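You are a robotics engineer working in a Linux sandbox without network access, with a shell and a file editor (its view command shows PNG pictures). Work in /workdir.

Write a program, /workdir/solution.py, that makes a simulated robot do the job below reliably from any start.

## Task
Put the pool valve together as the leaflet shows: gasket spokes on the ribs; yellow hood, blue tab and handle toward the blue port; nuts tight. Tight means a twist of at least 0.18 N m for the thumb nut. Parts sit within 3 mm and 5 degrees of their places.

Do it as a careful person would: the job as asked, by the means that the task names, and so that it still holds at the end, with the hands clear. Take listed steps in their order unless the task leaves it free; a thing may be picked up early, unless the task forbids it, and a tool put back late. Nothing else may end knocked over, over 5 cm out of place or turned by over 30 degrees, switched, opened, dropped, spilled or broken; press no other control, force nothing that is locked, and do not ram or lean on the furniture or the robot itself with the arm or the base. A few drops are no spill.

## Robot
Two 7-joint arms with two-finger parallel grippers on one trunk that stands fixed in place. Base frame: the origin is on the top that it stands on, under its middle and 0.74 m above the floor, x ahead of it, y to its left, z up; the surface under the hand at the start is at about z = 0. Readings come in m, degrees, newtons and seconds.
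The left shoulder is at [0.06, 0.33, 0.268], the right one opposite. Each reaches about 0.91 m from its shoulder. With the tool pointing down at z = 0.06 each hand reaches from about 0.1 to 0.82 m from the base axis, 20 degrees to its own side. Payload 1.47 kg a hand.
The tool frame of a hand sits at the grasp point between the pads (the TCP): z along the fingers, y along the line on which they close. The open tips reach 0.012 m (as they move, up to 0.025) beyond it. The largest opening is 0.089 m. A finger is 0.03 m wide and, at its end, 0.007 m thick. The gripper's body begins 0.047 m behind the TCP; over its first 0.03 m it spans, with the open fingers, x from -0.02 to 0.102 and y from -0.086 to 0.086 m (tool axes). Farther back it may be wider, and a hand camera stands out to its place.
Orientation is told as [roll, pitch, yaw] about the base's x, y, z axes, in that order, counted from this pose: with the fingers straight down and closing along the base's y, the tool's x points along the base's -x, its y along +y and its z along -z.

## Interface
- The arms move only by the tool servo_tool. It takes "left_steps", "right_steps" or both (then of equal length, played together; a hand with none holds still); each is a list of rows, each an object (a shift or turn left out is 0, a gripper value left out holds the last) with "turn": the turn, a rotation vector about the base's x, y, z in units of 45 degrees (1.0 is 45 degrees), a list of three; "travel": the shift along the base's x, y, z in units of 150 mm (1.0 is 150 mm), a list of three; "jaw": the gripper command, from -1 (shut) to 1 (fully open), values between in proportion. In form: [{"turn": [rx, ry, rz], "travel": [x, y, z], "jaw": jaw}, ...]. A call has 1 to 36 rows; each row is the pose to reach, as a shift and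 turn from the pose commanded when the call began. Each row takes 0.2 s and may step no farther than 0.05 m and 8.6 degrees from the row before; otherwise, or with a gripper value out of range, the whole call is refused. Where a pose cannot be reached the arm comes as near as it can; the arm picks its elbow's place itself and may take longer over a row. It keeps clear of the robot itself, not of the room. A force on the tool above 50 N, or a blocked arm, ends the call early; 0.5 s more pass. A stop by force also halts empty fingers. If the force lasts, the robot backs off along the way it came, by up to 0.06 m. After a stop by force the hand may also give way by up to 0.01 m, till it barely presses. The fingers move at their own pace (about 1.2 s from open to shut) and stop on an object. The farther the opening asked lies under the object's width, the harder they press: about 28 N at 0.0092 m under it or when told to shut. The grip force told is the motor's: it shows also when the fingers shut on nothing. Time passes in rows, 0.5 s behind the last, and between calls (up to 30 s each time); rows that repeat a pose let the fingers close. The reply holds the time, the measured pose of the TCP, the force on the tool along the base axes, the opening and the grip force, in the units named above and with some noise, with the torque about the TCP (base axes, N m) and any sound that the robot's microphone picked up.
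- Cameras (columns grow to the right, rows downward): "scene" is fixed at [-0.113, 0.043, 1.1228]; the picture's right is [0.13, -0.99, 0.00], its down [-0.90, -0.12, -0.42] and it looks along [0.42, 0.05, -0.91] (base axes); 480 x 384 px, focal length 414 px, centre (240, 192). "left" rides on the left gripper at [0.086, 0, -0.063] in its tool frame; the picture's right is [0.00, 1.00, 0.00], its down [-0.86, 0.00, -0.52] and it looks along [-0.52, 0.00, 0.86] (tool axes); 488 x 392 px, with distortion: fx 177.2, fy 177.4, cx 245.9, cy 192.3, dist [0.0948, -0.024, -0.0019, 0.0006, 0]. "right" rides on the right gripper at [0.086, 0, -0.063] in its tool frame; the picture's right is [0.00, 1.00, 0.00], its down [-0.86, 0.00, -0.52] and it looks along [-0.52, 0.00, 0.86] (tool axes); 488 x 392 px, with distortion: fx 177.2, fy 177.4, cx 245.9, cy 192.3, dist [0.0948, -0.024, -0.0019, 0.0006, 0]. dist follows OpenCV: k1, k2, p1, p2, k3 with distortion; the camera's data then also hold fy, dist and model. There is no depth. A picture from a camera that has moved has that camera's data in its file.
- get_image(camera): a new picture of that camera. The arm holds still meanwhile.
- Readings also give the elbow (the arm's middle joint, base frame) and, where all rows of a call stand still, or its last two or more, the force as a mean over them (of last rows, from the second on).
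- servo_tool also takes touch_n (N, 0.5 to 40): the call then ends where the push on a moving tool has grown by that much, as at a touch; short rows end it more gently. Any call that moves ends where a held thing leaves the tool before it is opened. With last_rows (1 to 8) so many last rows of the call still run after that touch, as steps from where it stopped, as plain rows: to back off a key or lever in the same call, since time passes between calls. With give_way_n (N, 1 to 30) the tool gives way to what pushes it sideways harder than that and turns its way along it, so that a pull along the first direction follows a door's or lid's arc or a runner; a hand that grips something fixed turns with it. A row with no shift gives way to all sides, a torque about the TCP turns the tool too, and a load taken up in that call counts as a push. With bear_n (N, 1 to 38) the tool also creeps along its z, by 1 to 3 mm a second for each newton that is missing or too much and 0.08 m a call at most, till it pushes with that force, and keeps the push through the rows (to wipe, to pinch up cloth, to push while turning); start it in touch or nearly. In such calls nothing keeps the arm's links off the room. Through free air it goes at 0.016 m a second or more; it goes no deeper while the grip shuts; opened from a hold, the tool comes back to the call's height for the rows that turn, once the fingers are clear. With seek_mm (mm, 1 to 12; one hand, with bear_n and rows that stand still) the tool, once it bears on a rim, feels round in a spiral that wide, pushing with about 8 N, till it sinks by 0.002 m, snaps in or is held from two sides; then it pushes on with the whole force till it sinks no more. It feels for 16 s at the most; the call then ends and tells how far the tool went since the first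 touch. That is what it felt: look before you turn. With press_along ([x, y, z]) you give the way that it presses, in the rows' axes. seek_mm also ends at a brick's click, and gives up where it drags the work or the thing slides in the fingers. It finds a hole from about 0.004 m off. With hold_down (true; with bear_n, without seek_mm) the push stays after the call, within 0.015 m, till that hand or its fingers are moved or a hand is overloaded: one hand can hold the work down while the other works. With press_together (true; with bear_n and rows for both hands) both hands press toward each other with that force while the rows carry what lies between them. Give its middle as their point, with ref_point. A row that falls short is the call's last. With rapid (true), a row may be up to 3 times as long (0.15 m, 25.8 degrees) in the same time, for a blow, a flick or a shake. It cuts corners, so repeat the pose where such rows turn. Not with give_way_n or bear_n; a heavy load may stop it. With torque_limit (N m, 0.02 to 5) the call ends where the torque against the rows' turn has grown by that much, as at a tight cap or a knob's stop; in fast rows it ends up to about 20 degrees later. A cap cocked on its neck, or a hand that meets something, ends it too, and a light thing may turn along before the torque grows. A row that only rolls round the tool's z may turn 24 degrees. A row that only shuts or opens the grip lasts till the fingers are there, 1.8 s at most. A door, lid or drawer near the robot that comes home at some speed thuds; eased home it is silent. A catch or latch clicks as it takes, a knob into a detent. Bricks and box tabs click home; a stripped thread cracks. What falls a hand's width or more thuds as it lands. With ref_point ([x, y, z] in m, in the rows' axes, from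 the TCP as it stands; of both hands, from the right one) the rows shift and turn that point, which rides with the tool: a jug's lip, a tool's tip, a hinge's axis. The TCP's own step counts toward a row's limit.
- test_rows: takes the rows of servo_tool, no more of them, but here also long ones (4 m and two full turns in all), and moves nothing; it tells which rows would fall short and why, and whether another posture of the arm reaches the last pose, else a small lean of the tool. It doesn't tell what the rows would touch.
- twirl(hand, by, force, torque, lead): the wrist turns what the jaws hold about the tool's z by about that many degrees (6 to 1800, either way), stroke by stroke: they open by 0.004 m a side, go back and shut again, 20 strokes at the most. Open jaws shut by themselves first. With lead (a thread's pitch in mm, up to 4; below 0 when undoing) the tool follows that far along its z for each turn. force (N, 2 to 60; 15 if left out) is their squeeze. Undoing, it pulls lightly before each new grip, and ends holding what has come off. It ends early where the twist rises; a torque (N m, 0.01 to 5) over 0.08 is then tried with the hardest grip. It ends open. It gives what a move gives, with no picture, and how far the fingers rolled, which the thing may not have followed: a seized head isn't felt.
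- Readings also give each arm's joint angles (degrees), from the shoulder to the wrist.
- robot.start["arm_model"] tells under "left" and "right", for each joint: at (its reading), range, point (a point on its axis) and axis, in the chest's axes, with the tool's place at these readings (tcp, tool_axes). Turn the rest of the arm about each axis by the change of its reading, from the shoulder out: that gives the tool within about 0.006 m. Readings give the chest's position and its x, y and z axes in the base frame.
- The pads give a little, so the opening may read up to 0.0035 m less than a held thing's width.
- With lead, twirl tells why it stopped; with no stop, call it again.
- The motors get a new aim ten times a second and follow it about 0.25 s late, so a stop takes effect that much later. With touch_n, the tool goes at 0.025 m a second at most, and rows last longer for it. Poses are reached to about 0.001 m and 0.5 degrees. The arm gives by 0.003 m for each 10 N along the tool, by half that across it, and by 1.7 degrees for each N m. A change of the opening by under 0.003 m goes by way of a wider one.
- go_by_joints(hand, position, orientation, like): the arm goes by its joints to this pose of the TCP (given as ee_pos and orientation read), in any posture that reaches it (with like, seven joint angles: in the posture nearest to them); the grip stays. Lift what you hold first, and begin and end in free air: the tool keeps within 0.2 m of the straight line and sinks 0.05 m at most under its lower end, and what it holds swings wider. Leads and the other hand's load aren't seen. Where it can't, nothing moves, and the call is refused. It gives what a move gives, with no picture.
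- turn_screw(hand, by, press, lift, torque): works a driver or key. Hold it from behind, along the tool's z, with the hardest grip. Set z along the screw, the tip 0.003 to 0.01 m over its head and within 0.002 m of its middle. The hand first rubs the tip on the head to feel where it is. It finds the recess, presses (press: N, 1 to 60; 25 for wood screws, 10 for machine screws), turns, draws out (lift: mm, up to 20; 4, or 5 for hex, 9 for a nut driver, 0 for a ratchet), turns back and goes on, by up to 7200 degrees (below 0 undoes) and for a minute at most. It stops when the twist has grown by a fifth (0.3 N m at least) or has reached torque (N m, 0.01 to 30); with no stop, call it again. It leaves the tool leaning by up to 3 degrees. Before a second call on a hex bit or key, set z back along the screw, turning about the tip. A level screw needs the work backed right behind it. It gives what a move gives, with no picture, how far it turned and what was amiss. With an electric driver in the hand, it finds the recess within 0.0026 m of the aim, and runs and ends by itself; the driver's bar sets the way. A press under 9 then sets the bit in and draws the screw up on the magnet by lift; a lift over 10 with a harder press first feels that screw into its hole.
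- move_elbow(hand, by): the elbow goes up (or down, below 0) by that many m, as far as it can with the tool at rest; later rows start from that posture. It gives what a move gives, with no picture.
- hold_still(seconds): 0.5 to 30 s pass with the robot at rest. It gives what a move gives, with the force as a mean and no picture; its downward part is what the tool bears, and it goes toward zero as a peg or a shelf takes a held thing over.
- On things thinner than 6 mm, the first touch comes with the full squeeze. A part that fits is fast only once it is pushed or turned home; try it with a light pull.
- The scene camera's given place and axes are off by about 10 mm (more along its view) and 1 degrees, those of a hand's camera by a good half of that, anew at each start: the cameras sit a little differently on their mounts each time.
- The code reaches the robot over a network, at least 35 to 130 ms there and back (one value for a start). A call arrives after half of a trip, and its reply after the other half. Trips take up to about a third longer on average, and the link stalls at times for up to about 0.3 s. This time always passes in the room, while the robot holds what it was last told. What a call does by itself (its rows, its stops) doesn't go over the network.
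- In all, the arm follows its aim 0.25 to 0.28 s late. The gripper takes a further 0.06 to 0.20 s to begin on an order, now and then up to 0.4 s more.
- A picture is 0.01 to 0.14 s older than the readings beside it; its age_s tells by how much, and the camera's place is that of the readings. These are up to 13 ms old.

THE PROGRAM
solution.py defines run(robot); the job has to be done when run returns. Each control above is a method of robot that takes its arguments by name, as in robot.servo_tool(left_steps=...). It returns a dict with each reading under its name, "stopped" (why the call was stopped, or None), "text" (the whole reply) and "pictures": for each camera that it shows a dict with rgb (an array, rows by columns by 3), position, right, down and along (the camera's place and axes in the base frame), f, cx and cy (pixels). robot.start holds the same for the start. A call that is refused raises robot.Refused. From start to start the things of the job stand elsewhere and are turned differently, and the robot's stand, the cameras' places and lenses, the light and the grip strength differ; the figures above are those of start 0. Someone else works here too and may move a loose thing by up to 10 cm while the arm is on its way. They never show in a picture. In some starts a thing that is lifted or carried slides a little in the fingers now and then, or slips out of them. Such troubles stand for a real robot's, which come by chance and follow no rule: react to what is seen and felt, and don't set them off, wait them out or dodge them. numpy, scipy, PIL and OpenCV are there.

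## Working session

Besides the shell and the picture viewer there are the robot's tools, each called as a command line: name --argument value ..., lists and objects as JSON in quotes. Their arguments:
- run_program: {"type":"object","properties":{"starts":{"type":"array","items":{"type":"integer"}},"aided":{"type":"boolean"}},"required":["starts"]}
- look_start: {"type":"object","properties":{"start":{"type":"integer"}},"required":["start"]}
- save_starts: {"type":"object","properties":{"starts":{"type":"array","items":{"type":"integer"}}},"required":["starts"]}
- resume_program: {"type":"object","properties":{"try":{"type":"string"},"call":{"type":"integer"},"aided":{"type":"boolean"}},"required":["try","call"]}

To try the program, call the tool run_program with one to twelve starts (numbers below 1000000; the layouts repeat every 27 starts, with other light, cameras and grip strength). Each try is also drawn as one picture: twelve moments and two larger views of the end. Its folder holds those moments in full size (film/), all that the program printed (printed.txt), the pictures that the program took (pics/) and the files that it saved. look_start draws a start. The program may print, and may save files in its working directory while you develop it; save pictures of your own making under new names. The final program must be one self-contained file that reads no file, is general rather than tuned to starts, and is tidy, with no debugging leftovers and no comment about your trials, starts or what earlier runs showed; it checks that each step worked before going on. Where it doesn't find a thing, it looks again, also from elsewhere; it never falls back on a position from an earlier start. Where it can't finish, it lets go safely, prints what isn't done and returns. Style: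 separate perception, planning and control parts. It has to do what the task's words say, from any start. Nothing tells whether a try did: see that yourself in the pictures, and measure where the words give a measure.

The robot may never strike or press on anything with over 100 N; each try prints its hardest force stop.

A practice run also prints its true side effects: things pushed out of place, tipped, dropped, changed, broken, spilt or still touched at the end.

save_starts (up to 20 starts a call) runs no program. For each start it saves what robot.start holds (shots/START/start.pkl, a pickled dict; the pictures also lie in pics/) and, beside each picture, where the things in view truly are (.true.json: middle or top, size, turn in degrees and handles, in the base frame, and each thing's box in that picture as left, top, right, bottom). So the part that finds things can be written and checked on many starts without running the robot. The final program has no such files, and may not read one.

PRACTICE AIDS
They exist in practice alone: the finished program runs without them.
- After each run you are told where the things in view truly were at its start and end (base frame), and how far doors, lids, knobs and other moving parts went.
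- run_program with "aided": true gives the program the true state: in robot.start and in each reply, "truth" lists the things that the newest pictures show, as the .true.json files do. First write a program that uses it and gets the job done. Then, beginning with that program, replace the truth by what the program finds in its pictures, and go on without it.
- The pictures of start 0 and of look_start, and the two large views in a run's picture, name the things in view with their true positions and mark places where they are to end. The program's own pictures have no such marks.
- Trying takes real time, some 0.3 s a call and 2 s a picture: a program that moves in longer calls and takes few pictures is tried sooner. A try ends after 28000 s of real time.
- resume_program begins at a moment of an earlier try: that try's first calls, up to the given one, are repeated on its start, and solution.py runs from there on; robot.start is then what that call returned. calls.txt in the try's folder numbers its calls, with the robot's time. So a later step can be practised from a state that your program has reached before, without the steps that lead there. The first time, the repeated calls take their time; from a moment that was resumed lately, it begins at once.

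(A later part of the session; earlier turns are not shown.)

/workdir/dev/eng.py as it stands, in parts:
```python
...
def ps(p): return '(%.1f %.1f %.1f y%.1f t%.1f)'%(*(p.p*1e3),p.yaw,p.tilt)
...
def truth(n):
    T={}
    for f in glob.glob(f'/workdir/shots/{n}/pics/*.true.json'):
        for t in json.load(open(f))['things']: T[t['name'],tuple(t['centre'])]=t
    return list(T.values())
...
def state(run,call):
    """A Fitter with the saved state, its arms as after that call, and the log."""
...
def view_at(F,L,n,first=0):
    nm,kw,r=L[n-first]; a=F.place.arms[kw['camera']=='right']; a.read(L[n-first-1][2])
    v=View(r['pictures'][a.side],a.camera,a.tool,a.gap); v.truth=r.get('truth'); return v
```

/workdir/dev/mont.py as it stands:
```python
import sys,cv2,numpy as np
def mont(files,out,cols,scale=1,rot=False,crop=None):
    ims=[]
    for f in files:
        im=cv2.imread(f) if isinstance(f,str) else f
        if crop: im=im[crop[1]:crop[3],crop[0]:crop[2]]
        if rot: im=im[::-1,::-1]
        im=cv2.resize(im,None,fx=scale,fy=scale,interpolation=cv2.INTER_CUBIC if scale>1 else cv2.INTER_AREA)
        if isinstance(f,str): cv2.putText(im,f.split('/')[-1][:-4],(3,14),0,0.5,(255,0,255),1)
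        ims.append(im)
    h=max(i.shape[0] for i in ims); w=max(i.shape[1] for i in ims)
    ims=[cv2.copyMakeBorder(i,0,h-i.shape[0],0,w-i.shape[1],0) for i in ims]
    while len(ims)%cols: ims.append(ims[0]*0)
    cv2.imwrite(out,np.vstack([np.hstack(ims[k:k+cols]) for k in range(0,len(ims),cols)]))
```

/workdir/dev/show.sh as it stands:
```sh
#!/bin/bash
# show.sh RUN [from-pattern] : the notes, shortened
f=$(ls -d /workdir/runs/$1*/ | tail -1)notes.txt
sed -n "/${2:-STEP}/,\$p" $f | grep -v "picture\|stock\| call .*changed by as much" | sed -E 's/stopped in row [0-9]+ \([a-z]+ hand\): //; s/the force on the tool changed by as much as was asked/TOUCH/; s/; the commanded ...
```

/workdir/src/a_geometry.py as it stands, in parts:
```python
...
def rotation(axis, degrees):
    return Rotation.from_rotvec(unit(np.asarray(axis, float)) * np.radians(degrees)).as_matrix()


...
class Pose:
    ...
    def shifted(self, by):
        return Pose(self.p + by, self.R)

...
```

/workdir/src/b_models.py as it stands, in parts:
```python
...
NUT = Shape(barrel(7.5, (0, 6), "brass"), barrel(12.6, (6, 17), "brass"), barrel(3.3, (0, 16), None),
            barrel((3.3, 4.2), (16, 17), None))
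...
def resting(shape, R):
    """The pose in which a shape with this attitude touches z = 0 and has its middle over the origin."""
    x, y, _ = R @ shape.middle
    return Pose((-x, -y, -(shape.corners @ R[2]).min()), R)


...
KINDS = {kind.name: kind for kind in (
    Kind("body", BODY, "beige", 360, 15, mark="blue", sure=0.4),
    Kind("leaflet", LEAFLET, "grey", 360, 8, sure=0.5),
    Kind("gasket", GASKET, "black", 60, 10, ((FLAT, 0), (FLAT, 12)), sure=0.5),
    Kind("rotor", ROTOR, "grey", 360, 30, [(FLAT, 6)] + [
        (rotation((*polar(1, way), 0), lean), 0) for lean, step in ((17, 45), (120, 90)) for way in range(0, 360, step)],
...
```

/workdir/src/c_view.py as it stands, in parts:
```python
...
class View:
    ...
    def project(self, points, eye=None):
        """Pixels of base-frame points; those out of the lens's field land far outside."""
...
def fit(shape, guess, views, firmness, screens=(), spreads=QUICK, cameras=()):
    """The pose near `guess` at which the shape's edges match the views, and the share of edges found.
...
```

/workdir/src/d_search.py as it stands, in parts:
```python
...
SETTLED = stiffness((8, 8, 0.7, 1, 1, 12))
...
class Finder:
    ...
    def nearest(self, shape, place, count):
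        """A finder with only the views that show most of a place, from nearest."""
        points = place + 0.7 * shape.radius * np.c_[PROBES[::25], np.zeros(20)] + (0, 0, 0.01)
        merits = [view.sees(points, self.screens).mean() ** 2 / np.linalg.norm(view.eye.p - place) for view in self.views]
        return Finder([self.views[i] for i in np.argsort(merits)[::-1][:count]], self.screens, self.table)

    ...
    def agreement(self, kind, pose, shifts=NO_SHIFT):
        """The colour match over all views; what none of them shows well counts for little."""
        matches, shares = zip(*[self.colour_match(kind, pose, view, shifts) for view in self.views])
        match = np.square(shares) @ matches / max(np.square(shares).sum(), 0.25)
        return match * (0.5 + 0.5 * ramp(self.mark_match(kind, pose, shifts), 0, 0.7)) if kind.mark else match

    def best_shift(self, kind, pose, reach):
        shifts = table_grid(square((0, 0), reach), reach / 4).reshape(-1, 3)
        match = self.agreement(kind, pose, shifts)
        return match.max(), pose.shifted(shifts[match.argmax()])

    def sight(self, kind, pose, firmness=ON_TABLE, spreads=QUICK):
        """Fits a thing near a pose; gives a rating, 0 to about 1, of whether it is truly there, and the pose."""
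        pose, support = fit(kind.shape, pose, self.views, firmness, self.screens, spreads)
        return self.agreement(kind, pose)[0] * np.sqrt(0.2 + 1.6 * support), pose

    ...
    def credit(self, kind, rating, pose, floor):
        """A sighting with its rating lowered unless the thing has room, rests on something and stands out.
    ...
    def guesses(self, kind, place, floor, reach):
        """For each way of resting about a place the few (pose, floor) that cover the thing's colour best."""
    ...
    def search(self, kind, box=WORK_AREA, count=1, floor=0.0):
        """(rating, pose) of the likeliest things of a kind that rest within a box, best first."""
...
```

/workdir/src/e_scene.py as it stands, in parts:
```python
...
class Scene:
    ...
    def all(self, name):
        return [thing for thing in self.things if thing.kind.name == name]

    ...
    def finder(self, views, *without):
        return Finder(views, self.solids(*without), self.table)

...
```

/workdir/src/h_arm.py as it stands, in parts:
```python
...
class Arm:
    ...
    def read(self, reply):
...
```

View /workdir/o.png

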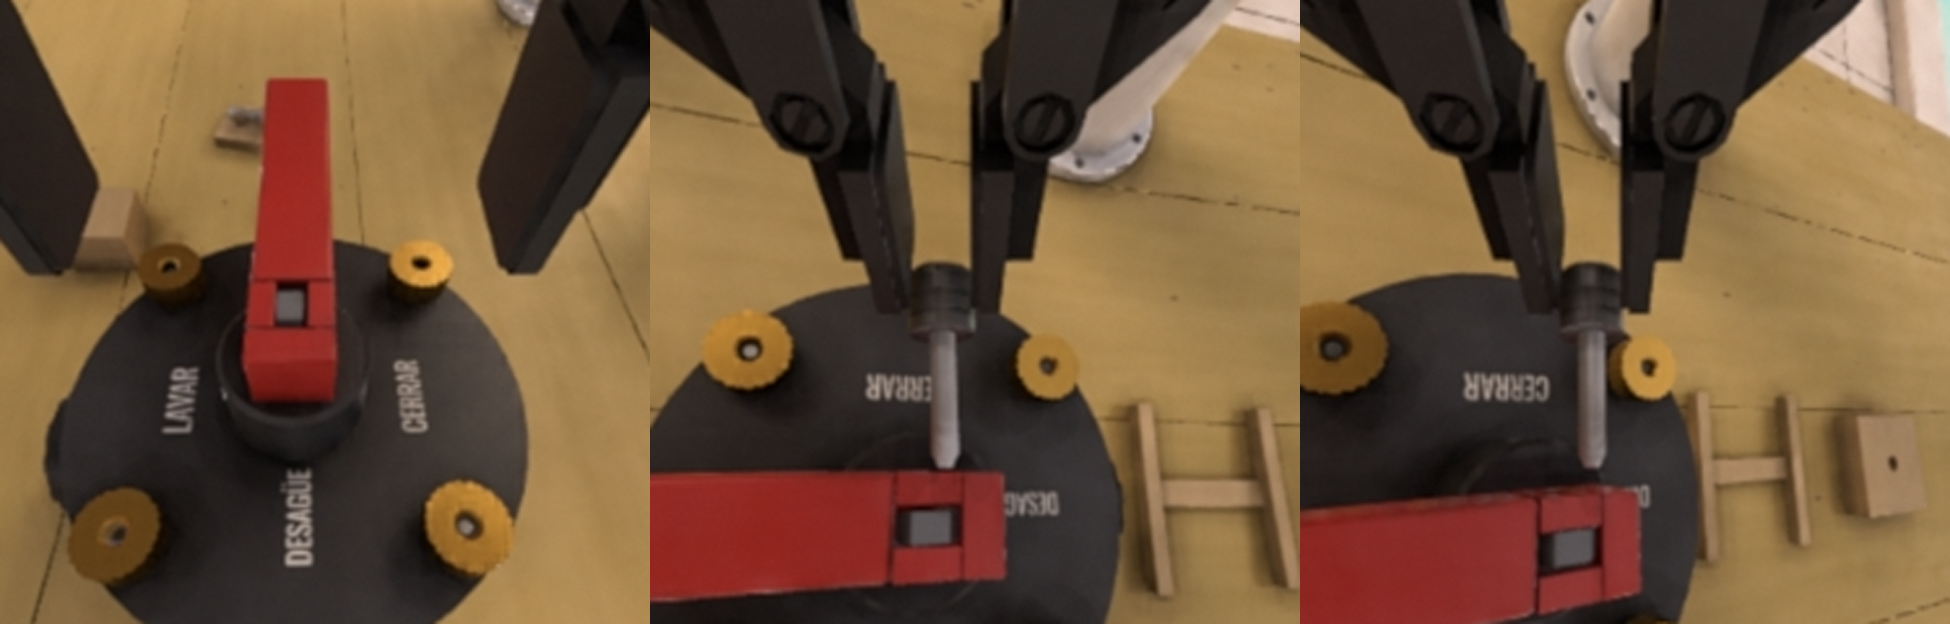

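```bash
cd /workdir && for r in runs/02[5-8]_*; do if grep -q "STEP 10" $r/notes.txt; then echo "== $r"; W=150 dev/show.sh $(basename $r) "STEP 10" "travel\|settled\|before\|loose\|regard\|stroke\|choose\|track\|at grip\|clasp\|find\|STEP\|END" | awk '!(/insert/ && $0==p){print} {p=$0}' | grep -v "insert \[-3[678]" | sed -E 's/(insert \[[^]]*\]) \[[^]]*\]/\1/' | head -9; fi; done 2>/dev/null | cut -c1-130
```

```text
== runs/025_start32
 981.8 final pin (189.7 201.8 162.9 y90.4 t88.5) | err [0.5 -0.2 0.2] true y-90 t88
 991.8 insert [0.6723 0.0932 0.0062] [-2.1 0.7 -0.1] 
 999.4 pushed [-0.1091 0.2584 -0.4554] [-1.6 -0.7 0.4] 0 TOUCH 
1004.1 INSPECT pin 0.892 (226.9 200.5 135.0 y89.3 t91.2) [2.87 0.76] 1 | err [-0.3 -0.5 -3.1] true y-89 t87
== runs/026_start34
 887.1 final pin (293.2 -100.9 166.0 y88.1 t89.2) | err [1. -0.1 -0.9] true y-92 t89
 894.5 insert [1.29 0.02 0.78] [-0.7 0.4 -1.4] 
 902.2 pushed [0.75 -1.04 -0.65] [-2. -0.7 0.4] 0 TOUCH 
 906.9 INSPECT pin 0.7986 (327.0 -99.7 134.1 y90.8 t91.0) [3.3 0.68] 1 | err [-1.2 0.4 -4. ] true y-91 t87
 911.0 INSPECT pin 0.8809 (328.6 -99.9 137.6 y89.1 t85.3) [1.45 2.86] 2 | err [0.3 0.1 0.2] true y-91 t87
== runs/026_start58
1005.7 SETBACK the right arm did not get to its pose 
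1006.6 SETBACK the right arm did not get to its pose 
1007.5 SETBACK the right arm did not get to its pose 
1008.3 SETBACK the right arm did not get to its pose 
1009.2 SETBACK the right arm did not get to its pose 
1010.1 SETBACK the right arm did not get to its pose 
1011.0 SETBACK the right arm did not get to its pose 
1011.8 SETBACK the right arm did not get to its pose 
1012.7 SETBACK the right arm did not get to its pose 
== runs/026_start65
 838.9 final pin (241.3 -250.4 164.8 y88.3 t88.1) | err [1.1 0.5 0.1] true y-92 t87
 846.7 insert [1.02 -0.69 0.04] [-1.2 0.3 -0.6] TOUCH 
 855.2 pushed [0.3212 0.7125 0.0579] [-1.1 0.6 0.1] 0.0001 TOUCH 
 860.0 INSPECT pin 0.6659 (277.0 -249.7 134.4 y90.0 t90.2) [3.18 0.21] 1 | err [-1.2 0.3 -3.6] true y-93 t87
 863.6 INSPECT pin 0.8387 (278.1 -250.0 137.2 y87.5 t85.7) [1.38 2.61] 2 | err [-0.1 0.1 -0.3] true y-93 t87
== runs/028_start62
 889.4 final pin (293.5 102.4 164.2 y89.5 t87.7) | err [1.3 0.3 0.5] true y-91 t90
 897.9 insert [1.46 0.63 -0.11] [-1.6 -1.2 0.2] 
 905.5 pushed [0.2742 -0.3665 0.1367] [-0.7 -0.1 1.1] 0 TOUCH 
 910.6 INSPECT pin 0.809 (327.5 100.6 134.9 y88.8 t89.5) [2.78 0.63] 1 | err [-0.7 0.4 -4.1] true y-91 t87
== runs/028_start63
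 950.7 final pin (239.8 100.8 164.8 y90.7 t87.8) | err [0.6 -0.2 0.1] true y-90 t89
 960.2 insert [0.9572 -0.5185 0.1851] [-0.9 -0.1 -0.6] TOUCH 
 968.2 pushed [-0.03 1.02 -0.85] [-0.9 0.4 -0.2] 0 TOUCH 
 972.9 INSPECT pin 0.8665 (277.1 100.1 134.6 y90.1 t90.0) [3.02 0.21] 1 | err [-0.1 0.2 -3.4] true y-88 t87
 977.0 INSPECT pin 0.8821 (278.0 100.2 136.5 y92.3 t85.9) [1.76 2.44] 2 | err [0.7 0.2 -1. ] true y-88 t87
== runs/028_start66
 947.3 final pin (292.5 99.2 164.8 y89.2 t88.3) | err [1.3 -1. 1.1] true y-90 t90
 954.0 insert [0.62 1.33 1.06] [-0.1 -0.4 -0.1] 
 961.4 pushed [0.4731 -0.0149 -0.157 ] [-0.5 0.9 0.2] 0 TOUCH 
 966.1 INSPECT pin 0.8341 (327.6 100.1 135.0 y89.0 t91.0) [2.65 0.63] 1 | err [-0.6 -1. -3.1] true y-90 t87
== runs/028_start67
 914.4 final pin (289.9 201.1 164.9 y88.2 t88.7) | err [0.7 -0.2 0.1] true y-92 t90
 924.2 insert [0.8914 0.7748 -0.6097] [-0.4 0.4 -0.4] 
 932.0 pushed [0.135 0.1919 0.6326] [-0.3 -1.2 0. ] 0 TOUCH 
 936.8 INSPECT pin 0.9039 (327.7 200.7 135.5 y89.3 t91.0) [2.38 0.64] 1 | err [-0.5 -0.3 -2.6] true y-90 t87
== runs/028_start68
 989.5 final pin (295.1 199.2 164.6 y91.0 t93.1) | err [0.9 0.4 -1.8] true y-88 t89
 994.1 insert [-29.5 1.36 0.12] [-0.3 0.1 -0.5] TOUCH 
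 997.6 insert [-29.3 0.76 1.72] [-1.5 0.3 -0.7] TOUCH 
1002.3 insert [-29.32 -0.78 -2.13] [-1. -0.9 -1.1] TOUCH 
1006.3 insert [-29.41 0.97 4.57] [-0.7 0.2 0.4] TOUCH 
1011.7 insert [-29.21 0.33 -3.8 ] [0.3 0.8 -1. ] TOUCH 
1018.1 insert [-29.42 1.47 5.95] [-0.4 0. 0.2] TOUCH 
1018.1 SETBACK the pin did not go in 
1022.8 final pin (290.7 199.4 163.4 y89.0 t89.2) | err [0.5 1.2 -1.5] true y-90 t84
== runs/028_start72
 835.2 final pin (290.0 100.2 166.1 y90.7 t87.6) | err [0.8 0.1 0.4] true y-89 t88
 843.5 insert [1.22 0.28 0.22] [-2.5 0.4 -0.2] 
 852.0 pushed [-0.4021 -0.7914 -0.5416] [0.1 0.2 0.6] 0.0001 TOUCH 
 856.8 INSPECT pin 0.7872 (327.3 101.0 134.8 y88.9 t90.8) [2.91 0.49] 1 | err [0.1 -0.1 -3.3] true y-88 t87
== runs/028_start76
 949.4 final pin (289.0 101.3 163.3 y90.7 t92.0) | err [0.8 0.4 -1. ] true y-89 t89
 957.3 insert [1.4 -0.51 0.05] [-2. 0.8 -0.2] 
 965.5 pushed [0.4063 0.2916 -0.6554] [-1. -0.2 1. ] 0 TOUCH 
 970.6 INSPECT pin 0.7545 (327.1 100.5 134.2 y89.8 t91.5) [3.25 0.88] 1 | err [-1.1 0.5 -4. ] true y-91 t87
 975.2 INSPECT pin 0.8177 (328.6 100.4 137.5 y89.8 t85.3) [1.54 2.83] 2 | err [0.4 0.4 0.1] true y-91 t87
== runs/028_start77
 888.0 final pin (292.9 0.1 162.6 y90.0 t89.7) | err [0.7 0.1 0.7] true y-90 t90
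 895.7 insert [0.1214 0.687 0.7563] [-0.6 -1.2 -1.3] 
 903.5 pushed [0.54 1.39 0.15] [-0.7 0.3 -0.4] 0.0001 TOUCH 
 908.6 INSPECT pin 0.8122 (327.2 0.4 134.7 y90.4 t91.2) [2.94 0.72] 1 | err [-1. 0.4 -3.5] true y-91 t87
== runs/028_start79
 963.8 final pin (293.7 -50.2 164.6 y88.3 t88.7) | err [1.5 0.6 -0.2] true y-92 t89
 971.3 insert [1.02 -0.81 -0.96] [-0.8 1. -0.1] 
 979.5 pushed [-0.2852 -0.4542 0.3419] [-1.8 -0.7 0.2] 0 TOUCH 
 984.2 INSPECT pin 0.7998 (327.2 -49.8 135.0 y90.6 t91.0) [2.71 0.65] 1 | err [-0. 0.3 -3.1] true y-91 t87
== runs/028_start80
1170.6 SETBACK there is no way to take the pin as it seems to lie 
1182.8 SETBACK there is no way to take the pin as it seems to lie 
1205.4 SETBACK there is no way to take the pin as it seems to lie 
1284.0 SETBACK the fingers missed the pin 
1287.0 SETBACK there is no way to take the pin as it seems to lie 
1388.9 SETBACK there is no way to take the pin as it seems to lie 
1531.8 SETBACK there is no way to take the pin as it seems to lie 
1566.3 SETBACK there is no way to take the pin as it seems to lie 
1600.0 SETBACK there is no way to take the pin as it seems to lie 
```

```bash
cd /workdir && grep -h "before pin\|regard pin\|loose pin\|final pin" runs/02[2-8]_*/notes.txt | sed -E 's/ +/ /g; s/\[ /[/g' | sed -E 's/\([^y]*y/(y/' | cut -c1-140
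```

```text
 921.1 before pin (y90.2 t90.0) 0.1236 | err [-0.9 -0.6 -0. ] true y-89 t89
 921.1 regard pin (y90.8 t92.0) 0.5052 [-1.44 -0.35 0.92] [0.58 -2.23 0.02] | err [0. 0.3 -1.6] true y-89 t89
 921.1 loose pin (y91.1 t93.2) 0.5258 [-1.89 -0.24 0.85] [0.88 -3.52 0.13] | err [-0. 0.4 -2.2] true y-89 t89
 921.1 final pin (y90.8 t92.0) | err [0.2 0.1 -0.8] true y-89 t89
 932.6 before pin (y90.5 t89.9) 0.2118 | err [-0.4 -0.4 -0.5] true y-89 t90
 932.6 regard pin (y90.6 t87.9) 0.5832 [-0.73 -0.49 1.08] [0.08 2.09 -0.01] | err [0.7 0.2 -0.8] true y-89 t90
 932.6 loose pin (y90.9 t87.1) 0.5785 [-1.09 -0.39 1. ] [0.38 2.82 0.01] | err [0.6 0.3 -1. ] true y-89 t90
 932.6 final pin (y90.6 t87.9) | err [1. -0.1 0.5] true y-89 t90
 981.8 before pin (y90.0 t89.7) 0.2618 | err [-0.2 -0.4 -0.4] true y-90 t88
 981.8 regard pin (y90.4 t88.5) 0.5048 [-1.43 -0.19 0.3 ] [0.39 1.21 -0.01] | err [0.1 0.2 -1.6] true y-90 t88
 981.8 loose pin (y90.9 t88.0) 0.5523 [-2.01 -0.02 0.19] [0.91 1.54 0.05] | err [-0. 0.2 -2.1] true y-90 t88
 981.8 final pin (y90.4 t88.5) | err [0.5 -0.2 0.2] true y-90 t88
 887.1 before pin (y89.9 t90.2) 0.2361 | err [-1. 0.4 -1.2] true y-92 t89
 887.1 regard pin (y88.1 t89.2) 0.6351 [-0.85 0.32 1.75] [-1.75 0.51 0.01] | err [0.7 -0.4 -1.8] true y-92 t89
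 887.1 loose pin (y87.8 t89.0) 0.6512 [-1.11 0.23 1.69] [-2.04 0.62 -0.16] | err [0.7 -0.4 -2.1] true y-92 t89
 887.1 final pin (y88.1 t89.2) | err [1. -0.1 -0.9] true y-92 t89
1022.4 before pin (y149.9 t90.2) 0.2551 | err [-0.1 -0.2 -0.4] true y-31 t89
1022.4 regard pin (y149.5 t89.8) 0.5757 [0.38 -0.21 1.38] [0.0009 0.3725 0.3281] | err [-0.1 0.2 -1.7] true y-31 t89
1022.4 loose pin (y149.5 t89.5) 0.5806 [0.38 -0.21 1.36] [-0.0291 0.6427 0.3753] | err [-0.1 0.2 -1.7] true y-31 t89
1022.4 final pin (y149.5 t89.8) | err [-0.1 0.2 -1.6] true y-31 t89
 838.9 before pin (y90.1 t89.9) 0.1331 | err [-0.6 0.8 -0.6] true y-92 t87
 838.9 regard pin (y88.3 t88.1) 0.5102 [-0.41 0.4 1.44] [-1.52 1.18 0.03] | err [0.9 0.2 -0.5] true y-92 t87
 838.9 loose pin (y88.2 t92.6) 0.5631 [-4.15 0.12 1. ] [-1.64 -4.15 0.02] | err [0.4 -1.9 -4.5] true y-92 t87
 838.9 final pin (y88.3 t88.1) | err [1.1 0.5 0.1] true y-92 t87
 889.4 before pin (y89.9 t90.2) 0.2444 | err [-0.8 0.5 -0.5] true y-91 t90
 889.4 regard pin (y89.5 t87.7) 0.5398 [-1.22 0.17 1.5 ] [-0.46 2.54 0.02] | err [0.7 0.3 -1.4] true y-91 t90
 889.4 loose pin (y89.4 t87.5) 0.55 [-1.96 0.16 1.23] [-0.49 2.64 -0.02] | err [0.5 0.3 -2.1] true y-91 t90
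 889.4 final pin (y89.5 t87.7) | err [1.3 0.3 0.5] true y-91 t90
 950.7 before pin (y90.0 t89.8) 0.3011 | err [-0.3 0.2 -0.6] true y-90 t89
 950.7 regard pin (y90.7 t87.8) 0.5839 [-1.12 0.12 0.56] [0.59 1.96 -0.02] | err [0.2 0.6 -1.3] true y-90 t89
 950.7 loose pin (y91.1 t87.2) 0.6137 [-1.52 0.26 0.5 ] [0.97 2.49 0.03] | err [0.2 0.7 -1.7] true y-90 t89
 950.7 final pin (y90.7 t87.8) | err [0.6 -0.2 0.1] true y-90 t89
 947.3 before pin (y89.2 t90.0) 0.2857 | err [0.4 -1. 0.3] true y-90 t90
 947.3 regard pin (y89.2 t88.3) 0.458 [-1.52 -0.14 0.38] [0. 1.79 0. ] | err [0.8 -0.5 -0.9] true y-90 t90
 947.3 loose pin (y89.3 t88.0) 0.4762 [-2.09 -0.05 0.24] [0.12 2.08 0.01] | err [0.7 -0.5 -1.4] true y-90 t90
 947.3 final pin (y89.2 t88.3) | err [1.3 -1. 1.1] true y-90 t90
 914.4 before pin (y90.1 t90.0) 0.1681 | err [-0.7 0.9 -0.4] true y-92 t90
 914.4 regard pin (y88.2 t88.7) 0.6216 [-1.1 0.67 0.93] [-1.82 1.91 0.05] | err [0.3 0.2 -1.5] true y-92 t90
 914.4 loose pin (y88.2 t88.2) 0.6402 [-1.27 0.69 0.92] [-1.83 2.35 -0.08] | err [0.3 0.2 -1.6] true y-92 t90
 914.4 final pin (y88.2 t88.7) | err [0.7 -0.2 0.1] true y-92 t90
 989.5 before pin (y90.0 t90.0) 0.1371 | err [-1.4 -0.5 -0.5] true y-88 t89
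 989.5 regard pin (y91.0 t93.1) 0.4952 [-1.39 -0.41 2.23] [0.91 -3.46 0.05] | err [0.8 0.5 -2.2] true y-88 t89
 989.5 loose pin (y91.4 t87.8) 0.5277 [-1.74 -0.36 2.03] [1.28 1.97 0.07] | err [0.6 0.4 -1.8] true y-88 t89
 989.5 final pin (y91.0 t93.1) | err [0.9 0.4 -1.8] true y-88 t89
1022.8 before pin (y89.8 t89.8) 0.3091 | err [0.5 1.7 -1.7] true y-90 t84
1022.8 regard pin (y89.0 t89.2) 0.4345 [-0.7883 0.2774 -0.1038] [-0.69 1.09 0.02] | err [0.4 1.7 -2.5] true y-90 t84
1022.8 loose pin (y89.7 t80.7) 0.5144 [-0.1865 0.3522 -0.058 ] [-0.09 10.52 0.01] | err [0.3 0.8 -0.8] true y-90 t84
1022.8 final pin (y89.0 t89.2) | err [0.5 1.2 -1.5] true y-90 t84
 835.2 before pin (y89.6 t89.8) 0.1416 | err [-0.5 0.4 -0.4] true y-89 t88
 835.2 regard pin (y90.7 t87.6) 0.431 [-1.01 -0.06 0.91] [0.93 1.96 -0.03] | err [0.4 0.9 -0.9] true y-89 t88
 835.2 loose pin (y91.3 t86.8) 0.455 [-1.51 0.08 0.81] [1.44 2.61 -0.19] | err [0.3 1. -1.3] true y-89 t88
 835.2 final pin (y90.7 t87.6) | err [0.8 0.1 0.4] true y-89 t88
 949.4 before pin (y90.1 t90.0) 0.2443 | err [-1.1 0. -0.1] true y-89 t89
 949.4 regard pin (y90.7 t92.0) 0.5823 [-1.39 -0.31 1.69] [0.57 -1.98 0.02] | err [0.6 0.4 -1.8] true y-89 t89
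 949.4 loose pin (y91.0 t89.4) 0.5906 [-1.76 -0.27 1.48] [0.8569 0.5381 0.0636] | err [0.4 0.4 -1.8] true y-89 t89
 949.4 final pin (y90.7 t92.0) | err [0.8 0.4 -1. ] true y-89 t89
 888.0 before pin (y90.2 t90.2) 0.2925 | err [-1.1 -0.1 0.5] true y-90 t90
 888.0 regard pin (y90.0 t89.7) 0.5401 [-1.42 -0.22 1.31] [-0.1657 0.5016 0.0007] | err [0.2 -0.2 -0.8] true y-90 t90
 888.0 loose pin (y89.9 t90.2) 0.5525 [-2.25 -0.27 1.01] [-0.2696 -0.0472 -0.0234] | err [-0.1 -0.4 -1.7] true y-90 t90
 888.0 final pin (y90.0 t89.7) | err [0.7 0.1 0.7] true y-90 t90
 963.8 before pin (y90.1 t90.0) 0.1418 | err [-2.9 0.9 -0.6] true y-92 t89
 963.8 regard pin (y88.3 t88.7) 0.4651 [-0.86 0.06 4.06] [-1.78 0.85 0.03] | err [1.2 0.4 -1.3] true y-92 t89
 963.8 loose pin (y90.0 t107.8) 0.5046 [-4.31 -0.23 1.97] [-0.13 -18.56 -0.03] | err [-1.3 -0.7 -7.2] true y-92 t89
 963.8 final pin (y88.3 t88.7) | err [1.5 0.6 -0.2] true y-92 t89
```

```bash
cd /workdir && W=150 dev/show.sh 028_start78 "STEP 5" "travel\|settled\|before\|loose\|regard\|stroke\|insert\|trimmed\|gripped\|wrench\|torque" | head -80 | sed -E 's/\| err \[[^]]*\]//' 
```

```text
 279.5 STEP 5 nut after call 162 
 279.5 choose nut (393.2 -173.0 0.5 y0.0 t0.9) to_seat 0.1987 left (393.3 -173.5 30.0 y-60.0 t179.1)  true y173 t0
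 290.7 track nut 0.7804 (394.4 -174.7 0.1 y8.6 t0.3) 2  true y173 t0
 296.8 at grip [0.0519 -0.1171 0.2123] 
 298.2 clasp nut 0 0.0252 [0.19 0.1 0.02] 
 301.6 SETBACK the fingers missed the nut 
 304.9 choose nut (394.4 -174.7 0.1 y-0.0 t0.3) to_seat 0.1503 left (394.2 -174.8 29.6 y-10.0 t179.7)  true y173 t0
 314.9 track nut 0.7813 (343.0 -216.3 0.1 y-3.5 t0.4) 2  true y167 t0
 314.9 choose nut (343.0 -216.3 0.1 y0.0 t0.4) to_seat 0.07211 left (343.2 -216.3 29.6 y-60.0 t179.6)  true y167 t0
 323.1 track nut 0.7973 (343.1 -216.7 -0.2 y-5.4 t0.9) 4  true y167 t0
 329.5 at grip [0.1566 0.0918 0.4476] 
 330.9 clasp nut 0.0259 0.0252 [0.09 0.13 0.28] 
 337.0 final nut (393.0 45.6 137.3 y14.6 t0.3)  true y-179 t1
 422.2 INSPECT nut 0.6194 (391.2 47.1 94.5 y-90.2 t0.6) [2.09 0.39] 1  true y155 t0
 422.2 STEP 6 nut after call 229 
 422.2 choose nut (240.8 -281.4 0.0 y-0.0 t1.0) to_seat 2.03 left (246.6 -280.3 32.7 y9.9 t166.0)  true y-156 t0
 436.3 track nut 0.8057 (240.2 -282.0 -0.6 y-4.1 t0.6) 2  true y-156 t0
 442.3 at grip [-0.0961 0.1101 -0.2759] 
 443.8 clasp nut 0.0239 0.0252 [0.2 -0.01 0. ] 
 445.3 SETBACK the nut slipped out of the fingers 
 461.0 find nut [0.2401 -0.2824 0.067 ] 0.7152 (241.9 -291.3 11.9 y18.1 t89.9)  true y-164 t90
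 461.0 choose nut (241.9 -291.3 11.9 y18.1 t89.9) to_seat 5.963 right (250.8 -318.7 29.2 y108.1 t135.1)  true y-164 t90
 474.6 track nut 0.7131 (242.3 -291.0 11.5 y16.1 t90.5) 2  true y-164 t90
 481.3 at grip [-0.6814 0.0499 0.7318] 
 482.7 clasp nut 0.024 0.0252 [-0.12 -0.08 0.04] 
 486.4 call 265 servo_tool the held thing left the tool [] 
 486.4 SETBACK the nut slipped out of the fingers 
 495.6 find nut [0.2493 -0.3223 0.2074] 0.6329 (217.4 -284.4 -0.3 y0.7 t0.3)  true y-143 t90
 495.6 choose nut (217.4 -284.4 -0.3 y0.0 t0.3) to_seat 2.633 right (223.7 -282.1 32.1 y20.0 t164.7)  true y-143 t90
 507.6 track nut 0.6383 (218.7 -284.5 -0.1 y0.5 t1.1) 2  true y-143 t90
 514.2 at grip [0.0506 -0.4832 -0.3455] 
 515.6 clasp nut 0.0171 0.0252 [-0.05 -0.11 0.38] 
 518.9 SETBACK the fingers missed the nut 
 522.1 choose nut (218.7 -284.5 -0.1 y-0.0 t1.1) to_seat 3.044 left (224.4 -286.1 32.5 y-20.2 t165.8)  true y-143 t90
 535.5 track nut 0.6453 (217.7 -283.6 0.2 y3.4 t1.3) 2  true y-160 t90
 545.1 at grip [-0.2448 0.9087 0.0356] 
 546.5 clasp nut 0.025 0.0252 [0.16 -0.15 -0.08] 
 553.0 final nut (285.8 152.7 138.7 y-15.4 t1.6)  true y-177 t90
 559.7 final nut (286.9 153.7 107.0 y-15.0 t1.4)  true y-174 t91
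 582.0 SETBACK the nut did not go in 
 586.7 final nut (285.4 155.6 138.6 y-14.8 t13.0)  true y144 t90
 592.4 final nut (284.8 153.6 100.6 y-14.6 t14.4)  true y149 t91
 605.8 SETBACK the fingers met something beside the nut 
 622.4 find nut [0.2873 0.1533 0.1015] 0.7565 (317.4 126.8 105.2 y152.0 t90.7)  true y-28 t90
 622.4 choose nut (399.8 -361.3 0.5 y0.0 t0.9) to_seat 0.8558 right (399.9 -361.7 29.9 y-10.0 t179.1)  true y177 t0
 640.1 track nut 0.7956 (400.7 -362.0 -0.4 y-0.2 t0.6) 2  true y177 t0
 647.9 at grip [0.5614 0.8372 -0.0271] 
 649.3 clasp nut 0.0254 0.0252 [-0.09 -0.13 0.19] 
 654.4 call 352 servo_tool the held thing left the tool [] 
 654.4 SETBACK the nut slipped out of the fingers 
 662.0 find nut [0.3844 0.0324 0.2062] 0.6605 (446.0 -137.8 0.1 y0.4 t0.5)  true y-149 t0
 662.0 choose nut (446.0 -137.8 0.1 y0.0 t0.5) to_seat 0.4071 right (446.0 -137.6 29.5 y30.0 t179.5)  true y-149 t0
 677.3 track nut 0.7603 (447.0 -137.5 -0.8 y-5.2 t0.2) 2  true y-149 t0
 684.4 at grip [-0.43 0.37 -1.1 ] 
 685.8 clasp nut 0.026 0.0252 [0. -0.19 0.09] 
 691.9 final nut (286.1 153.2 139.0 y-30.4 t0.4)  true y-180 t0
 895.0 INSPECT nut 0.9295 (286.1 154.5 96.1 y-90.2 t0.9) [3.85 0.52] 1  true y153 t0
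 899.8 INSPECT nut 0.9095 (286.8 153.5 93.1 y-82.8 t1.2) [0.3382 0.7359] 2  true y153 t0
 899.8 STEP 7 nut after call 436 
 899.8 choose nut (486.7 -342.7 1.2 y-0.0 t0.3) to_seat 0.352 right (486.7 -342.6 30.7 y-0.0 t179.7)  true y-2 t0
 911.3 track nut 0.747 (487.5 -343.1 -0.6 y1.2 t0.6) 2  true y-2 t0
 918.2 at grip [-1.06 -0.54 1.58] 
 919.4 clasp nut 0.0259 0.0252 [-0.05 0.3 0.05] 
 926.4 final nut (393.8 153.5 136.8 y59.7 t0.4)  true y58 t1
 934.4 final nut (393.4 153.2 103.5 y59.7 t0.4)  true y58 t0
1017.1 INSPECT nut 0.799 (393.3 151.0 95.0 y-90.2 t0.3) [2.68 0.15] 1  true y34 t0
1017.1 STEP 8 nut after call 485 
1017.1 SETBACK there is no way to take the nut as it seems to lie 
1034.5 find nut [0.3214 0.1343 0.1051] 0.5978 (319.4 126.1 105.7 y157.2 t89.7)  true y-29 t90
1050.2 track nut 0.7793 (317.6 127.0 105.2 y148.9 t90.3) 2  true y-29 t90
1050.2 SETBACK there is no way to take the nut as it seems to lie 
1063.1 find nut [0.322 0.1343 0.1051] 0.4549 (319.6 126.2 105.9 y159.3 t90.7)  true y-29 t90
1077.0 track nut 0.7379 (317.5 127.5 104.9 y146.7 t89.6) 2  true y-29 t90
1089.0 find nut [0.3401 0.1 -0. ] 0.2673 (444.3 11.0 0.3 y-0.2 t0.5)  true y155 t0
1099.4 track nut 0.3281 (452.9 4.3 16.6 y-0.4 t179.7) 2  true y155 t0
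1111.8 find nut [0.2 0.096 0. ] 0.2288 (280.6 18.0 6.1 y151.0 t48.8)  true y155 t0
1117.4 track nut 0 (293.9 16.7 6.2 y154.6 t49.2) 1  true y155 t0
1131.1 find nut [0.45 0.096 0. ] 0.3174 (441.8 12.1 10.4 y122.0 t86.4)  true y155 t0
1141.7 track nut 0.3238 (452.8 2.5 16.5 y-4.7 t179.7) 2  true y155 t0
1152.6 find nut [0.2 0.324 0. ] 0.28 (364.7 409.6 5.6 y165.5 t49.9)  true y34 t0
```

```bash
cd /workdir && grep "picture" runs/028_start78/notes.txt | awk '$1>486 && $1<625 {printf "%s:%s ", $1,$3}'; echo; grep "nut" runs/028_start78/notes.txt | awk '$1>550 && $1<595' | grep "regard\|loose\|before" | cut -c1-90
```

```text
492.0:268 495.6:271 504.2:276 507.6:279 532.1:291 535.5:294 553.0:306 559.7:311 586.7:319 592.4:323 617.3:334 622.4:337 
 553.0   before nut (285.9 152.4 138.1 y-15.4 t0.1) 0.2383 | err [-0.1  2.4 -3.4] true y-1
 553.0   regard nut (286.4 152.3 139.1 y-15.4 t1.6) 0.2942 [ 0.398  -0.2238 -0.9389] [-0.2
 553.0    loose nut (288.0 151.1 140.2 y-15.4 t3.0) 0.3087 [ 2.45 -0.17 -2.06] [-0.96 -2.8
 559.7   before nut (287.1 153.4 107.0 y-15.0 t0.3) 0.3021 | err [ 0.1  1.4 -2.5] true y-1
 559.7   regard nut (287.4 153.3 107.3 y-15.0 t1.4) 0.3137 [ 0.2772 -0.128  -0.3214] [-0.0
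 559.7    loose nut (284.9 155.1 106.1 y-14.6 t10.4) 0.3319 [-2.81 -0.17  0.91] [ -1.69 -1
 586.7   before nut (287.7 154.3 137.6 y-15.2 t0.1) 0.09952 | err [-0.3  0.3 -4.9] true y1
 586.7   regard nut (287.2 154.1 137.2 y-15.2 t3.7) 0.1853 [-0.3202  0.3969  0.4392] [ 0.5
 586.7    loose nut (286.5 154.8 139.4 y-14.8 t13.0) 0.2672 [-1.28  0.18 -1.74] [  0.86 -1
 592.4   before nut (287.0 152.5 106.6 y-14.9 t0.1) 0.2816 | err [ 0.   0.5 -3.9] true y14
 592.4   regard nut (287.0 152.1 105.6 y-14.9 t1.4) 0.2319 [0.23 0.32 1.03] [ 0.53 -1.34  
 592.4    loose nut (284.3 153.9 100.0 y-14.6 t14.4) 0.3347 [-3.04  0.27  6.63] [  0.6  -1
```

```bash
cd /workdir && cat > dev/t71.py <<'E'
from eng import *
F,L=state('028_start78',229)
ims=[]
for n in [276,279,291,294,306,337]:
    v=view_at(F,L,n)
    T=v.truth['things'] if isinstance(v.truth,dict) else v.truth
    ref=(0.22,-0.285,0.01) if n<300 else (0.29,0.15,0.12)
    t=min((t for t in T if t['name']=='thumb nut'),key=lambda t:np.linalg.norm(np.array(t['centre'])-ref))
    c=v.project(np.array([t['centre']]))[0].astype(int); h=42 if n<330 else 70
    print(n,t['centre'],t['yaw'],t['tilt'],c)
    P=np.pad(v.image,((100,100),(100,100),(0,0)))
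    im=P[c[1]+100-h:c[1]+100+h,c[0]+100-h:c[0]+100+h][::-1,::-1,::-1].astype(np.uint8)
    ims.append(cv2.resize(im,(330,330),interpolation=cv2.INTER_CUBIC))
cv2.imwrite('/workdir/o.png',np.vstack([np.hstack(ims[:3]),np.hstack(ims[3:])]))
E
cd dev && OPENBLAS_NUM_THREADS=1 python3 t71.py
```

```text
276 [0.219, -0.286, 0.012] -143.0 90 [240 181]
279 [0.219, -0.286, 0.012] -143.0 90 [239 189]
291 [0.218, -0.285, 0.012] -160.0 90 [250 180]
294 [0.218, -0.285, 0.012] -160.0 90 [249 186]
306 [0.286, 0.15, 0.15] -177.0 90 [252 240]
337 [0.322, 0.135, 0.105] -28.0 90 [274 184]
```

View /workdir/o.png

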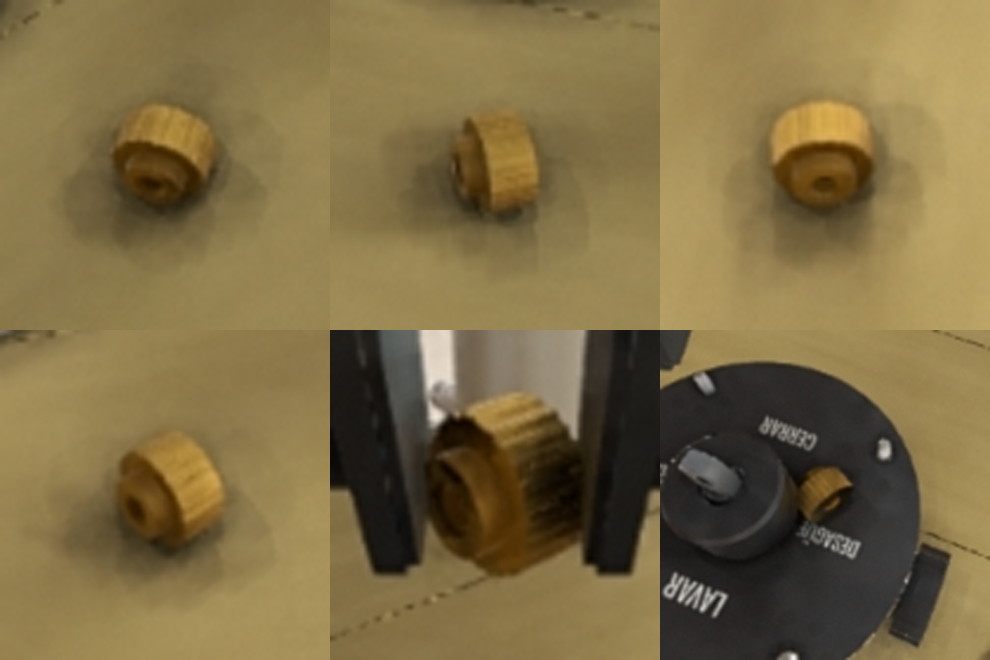

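```bash
cd /workdir && cat > dev/t72.py <<'E'
from eng import *
F,L=state('028_start78',229)
sc=F.scene; kind=KINDS['nut']
th=min(sc.all('nut'),key=lambda t:np.linalg.norm(t.middle-(0.24,-0.28,0)))
for ns,c,yaw in (((268,271),(0.219,-0.286,0.012),-143),((276,279),(0.219,-0.286,0.012),-143),((291,294),(0.218,-0.285,0.012),-160)):
    V=[view_at(F,L,n) for n in ns]
    fd=sc.finder(V,th); place=np.array([*c[:2],0])
    print('--',ns)
    near=fd.nearest(kind.shape,place,3); reach=0.45*kind.shape.radius
    for pose,floor in fd.nearest(kind.shape,place,1).guesses(kind,place,0.0,reach):
        _,p=near.best_shift(kind,pose,reach/3)
        r,q=near.sight(kind,p,SETTLED); sup=fit(kind.shape,q,V,SETTLED,fd.screens,(0.8,))[1]
        print(ps(pose),'->',ps(q),'r %.2f agree %.2f sup %.2f credit %.2f'%(r,near.agreement(kind,q)[0],sup,near.credit(kind,r,q,0)[0]))
    for y in (yaw,yaw+180):
        p=resting(NUT,rotation(Z,y)@rotation(X,90)).shifted(place)
        r,q=near.sight(kind,p,SETTLED); sup=fit(kind.shape,q,V,SETTLED,fd.screens,(0.8,))[1]
        print('TRUE?',ps(q),'r %.2f agree %.2f sup %.2f'%(r,near.agreement(kind,q)[0],sup))
E
cd dev && OPENBLAS_NUM_THREADS=1 python3 t72.py
```

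```text
-- (268, 271)
(214.2 -278.2 5.8 y48.0 t50.0) -> (215.2 -278.9 6.4 y49.8 t50.6) r 0.56 agree 0.74 sup 0.24 credit 0.47
(228.7 -276.9 12.6 y-48.0 t90.0) -> (227.0 -276.7 12.5 y-42.4 t90.1) r 0.55 agree 0.70 sup 0.25 credit 0.52
(208.8 -285.2 12.6 y96.0 t90.0) -> (209.9 -285.0 13.1 y90.8 t90.1) r 0.59 agree 0.79 sup 0.22 credit 0.56
(219.4 -292.4 5.8 y168.0 t50.0) -> (220.4 -294.2 5.8 y-177.7 t50.2) r 0.54 agree 0.67 sup 0.29 credit 0.46
(230.9 -285.2 12.6 y-96.0 t90.0) -> (231.3 -285.0 13.0 y-93.3 t90.1) r 0.64 agree 0.81 sup 0.27 credit 0.60
(222.1 -292.4 5.8 y-168.0 t50.0) -> (220.3 -293.8 5.6 y-173.3 t50.8) r 0.55 agree 0.66 sup 0.31 credit 0.47
(230.5 -281.7 12.6 y-72.0 t90.0) -> (232.2 -283.4 13.8 y-73.7 t90.0) r 0.57 agree 0.73 sup 0.26 credit 0.54
(213.9 -286.0 17.0 y0.0 t180.0) -> (214.8 -285.4 16.9 y1.3 t179.6) r 0.51 agree 0.68 sup 0.23 credit 0.49
(219.0 -284.3 0.0 y0.0 t0.0) -> (217.4 -284.4 -0.4 y0.5 t0.3) r 0.63 agree 0.79 sup 0.27 credit 0.63
(215.2 -291.3 5.8 y144.0 t50.0) -> (218.2 -292.8 7.1 y150.3 t48.5) r 0.58 agree 0.73 sup 0.27 credit 0.49
TRUE? (224.7 -292.7 12.5 y-144.6 t90.2) r 0.69 agree 0.76 sup 0.39
TRUE? (212.9 -278.5 10.9 y34.7 t90.5) r 0.57 agree 0.67 sup 0.35
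-- (276, 279)
(212.2 -286.0 17.0 y0.0 t180.0) -> (214.8 -284.1 17.3 y3.3 t179.2) r 0.59 agree 0.75 sup 0.27 credit 0.57
(230.5 -280.0 12.6 y-72.0 t90.0) -> (230.9 -280.6 12.6 y-69.8 t90.8) r 0.59 agree 0.79 sup 0.23 credit 0.56
(230.9 -285.2 12.6 y-96.0 t90.0) -> (230.4 -284.7 12.5 y-89.4 t89.9) r 0.65 agree 0.82 sup 0.29 credit 0.62
(217.6 -292.4 5.8 y168.0 t50.0) -> (217.6 -292.7 5.6 y166.5 t50.3) r 0.57 agree 0.78 sup 0.20 credit 0.49
(220.4 -292.4 5.8 y-168.0 t50.0) -> (220.3 -292.7 5.8 y-171.0 t49.7) r 0.56 agree 0.75 sup 0.23 credit 0.47
(214.2 -278.2 5.8 y48.0 t50.0) -> (213.8 -279.9 6.0 y52.4 t50.6) r 0.60 agree 0.79 sup 0.24 credit 0.51
(228.7 -276.9 12.6 y-48.0 t90.0) -> (228.6 -277.5 12.3 y-47.7 t89.5) r 0.60 agree 0.74 sup 0.28 credit 0.57
(208.8 -285.2 12.6 y96.0 t90.0) -> (208.4 -286.5 12.3 y97.8 t89.5) r 0.60 agree 0.80 sup 0.23 credit 0.57
(219.0 -284.3 0.0 y0.0 t0.0) -> (218.5 -284.6 -0.1 y0.4 t1.2) r 0.64 agree 0.82 sup 0.26 credit 0.64
(216.4 -276.6 5.8 y24.0 t50.0) -> (217.1 -277.7 6.6 y26.6 t49.9) r 0.64 agree 0.82 sup 0.26 credit 0.55
TRUE? (224.1 -292.9 11.6 y-142.1 t88.8) r 0.70 agree 0.78 sup 0.39
TRUE? (214.0 -278.9 12.1 y37.9 t89.3) r 0.55 agree 0.68 sup 0.30
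-- (291, 294)
(212.4 -288.3 5.8 y120.0 t50.0) -> (210.5 -287.7 5.4 y120.4 t50.6) r 0.62 agree 0.80 sup 0.25 credit 0.53
(213.2 -277.2 5.8 y48.0 t50.0) -> (211.6 -278.1 5.6 y52.0 t51.0) r 0.61 agree 0.80 sup 0.26 credit 0.52
(211.5 -285.7 5.8 y96.0 t50.0) -> (209.0 -283.9 5.2 y94.3 t50.6) r 0.62 agree 0.79 sup 0.26 credit 0.53
(208.2 -280.7 12.6 y72.0 t90.0) -> (207.9 -280.3 12.9 y71.3 t89.9) r 0.62 agree 0.79 sup 0.25 credit 0.59
(214.2 -290.3 5.8 y144.0 t50.0) -> (212.3 -290.0 4.8 y140.8 t50.6) r 0.58 agree 0.76 sup 0.23 credit 0.49
(218.0 -283.3 0.0 y0.0 t0.0) -> (217.6 -283.7 0.1 y3.6 t1.3) r 0.65 agree 0.83 sup 0.26 credit 0.65
(231.6 -285.9 12.6 y-96.0 t90.0) -> (230.3 -285.7 12.7 y-98.0 t89.3) r 0.59 agree 0.80 sup 0.23 credit 0.57
(228.8 -289.2 12.6 y-120.0 t90.0) -> (226.9 -290.1 11.8 y-123.8 t90.0) r 0.65 agree 0.81 sup 0.27 credit 0.61
(212.9 -281.6 17.0 y0.0 t180.0) -> (213.9 -280.5 18.1 y-0.8 t178.8) r 0.55 agree 0.73 sup 0.24 credit 0.53
(229.5 -280.7 12.6 y-72.0 t90.0) -> (229.5 -280.6 12.8 y-73.5 t88.9) r 0.58 agree 0.73 sup 0.26 credit 0.55
TRUE? (221.0 -293.1 11.5 y-159.8 t88.7) r 0.72 agree 0.79 sup 0.41
TRUE? (215.2 -276.5 11.8 y19.2 t90.2) r 0.54 agree 0.69 sup 0.29
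```

```bash
cd /workdir && cat > dev/t73.py <<'E'
import re,glob,collections,numpy as np
D=collections.defaultdict(list)
for f in sorted(glob.glob('/workdir/runs/02[0-9]_*/notes.txt')):
    Ls=open(f).read().split('\n')
    for i,l in enumerate(Ls):
        m=re.search(r'regard (\w+) \((\S+) (\S+) (\S+) y(\S+) t(\S+)\) (\S+)',l)
        if m and float(m[4])>118 and float(m[6])<20 or m and m[1]=='pin':
            m2=re.search(r'loose (\w+) \(.*?\) (\S+)',Ls[i+1]); t=re.search(r'err \[(.*?)\] true y(\S+) t(\S+)',Ls[i+2])
            if not t: continue
            err=np.linalg.norm(np.array(t[1].split(),float)); tt=float(t[3])
            ft=float(re.search(r' t(\S+)\)',Ls[i+2])[1])
            bad=err>4.5 or min(abs(tt-ft),abs(180-tt-ft))>8
            D[m[1],bad].append(max(float(m[7]),float(m2[2])))
for k in sorted(D): v=np.sort(D[k]); print(k,len(v),np.round(v[:10] if not k[1] else v[::-1][:10],2),'median %.2f'%np.median(v))
E
python3 dev/t73.py
```

```text
('cover', False) 27 [0.25 0.36 0.37 0.41 0.41 0.43 0.43 0.44 0.45 0.45] median 0.47
('cover', np.True_) 1 [0.18] median 0.18
('gasket', False) 15 [0.33 0.42 0.44 0.49 0.5  0.51 0.52 0.52 0.52 0.54] median 0.52
('handle', False) 33 [0.47 0.5  0.5  0.5  0.54 0.55 0.55 0.55 0.56 0.56] median 0.60
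('handle', np.True_) 4 [0.29 0.28 0.27 0.21] median 0.27
('nut', False) 87 [0.4  0.42 0.44 0.46 0.46 0.46 0.47 0.47 0.47 0.47] median 0.57
('nut', np.True_) 3 [0.31 0.3  0.27] median 0.30
('pin', False) 16 [0.46 0.48 0.5  0.51 0.53 0.53 0.55 0.55 0.55 0.56] median 0.55
('rotor', False) 18 [0.35 0.35 0.36 0.37 0.38 0.39 0.41 0.42 0.42 0.42] median 0.42
('spring', False) 24 [0.36 0.39 0.39 0.39 0.4  0.4  0.4  0.4  0.41 0.41] median 0.42
('washer', False) 29 [0.33 0.4  0.42 0.42 0.44 0.45 0.46 0.47 0.47 0.49] median 0.50
```

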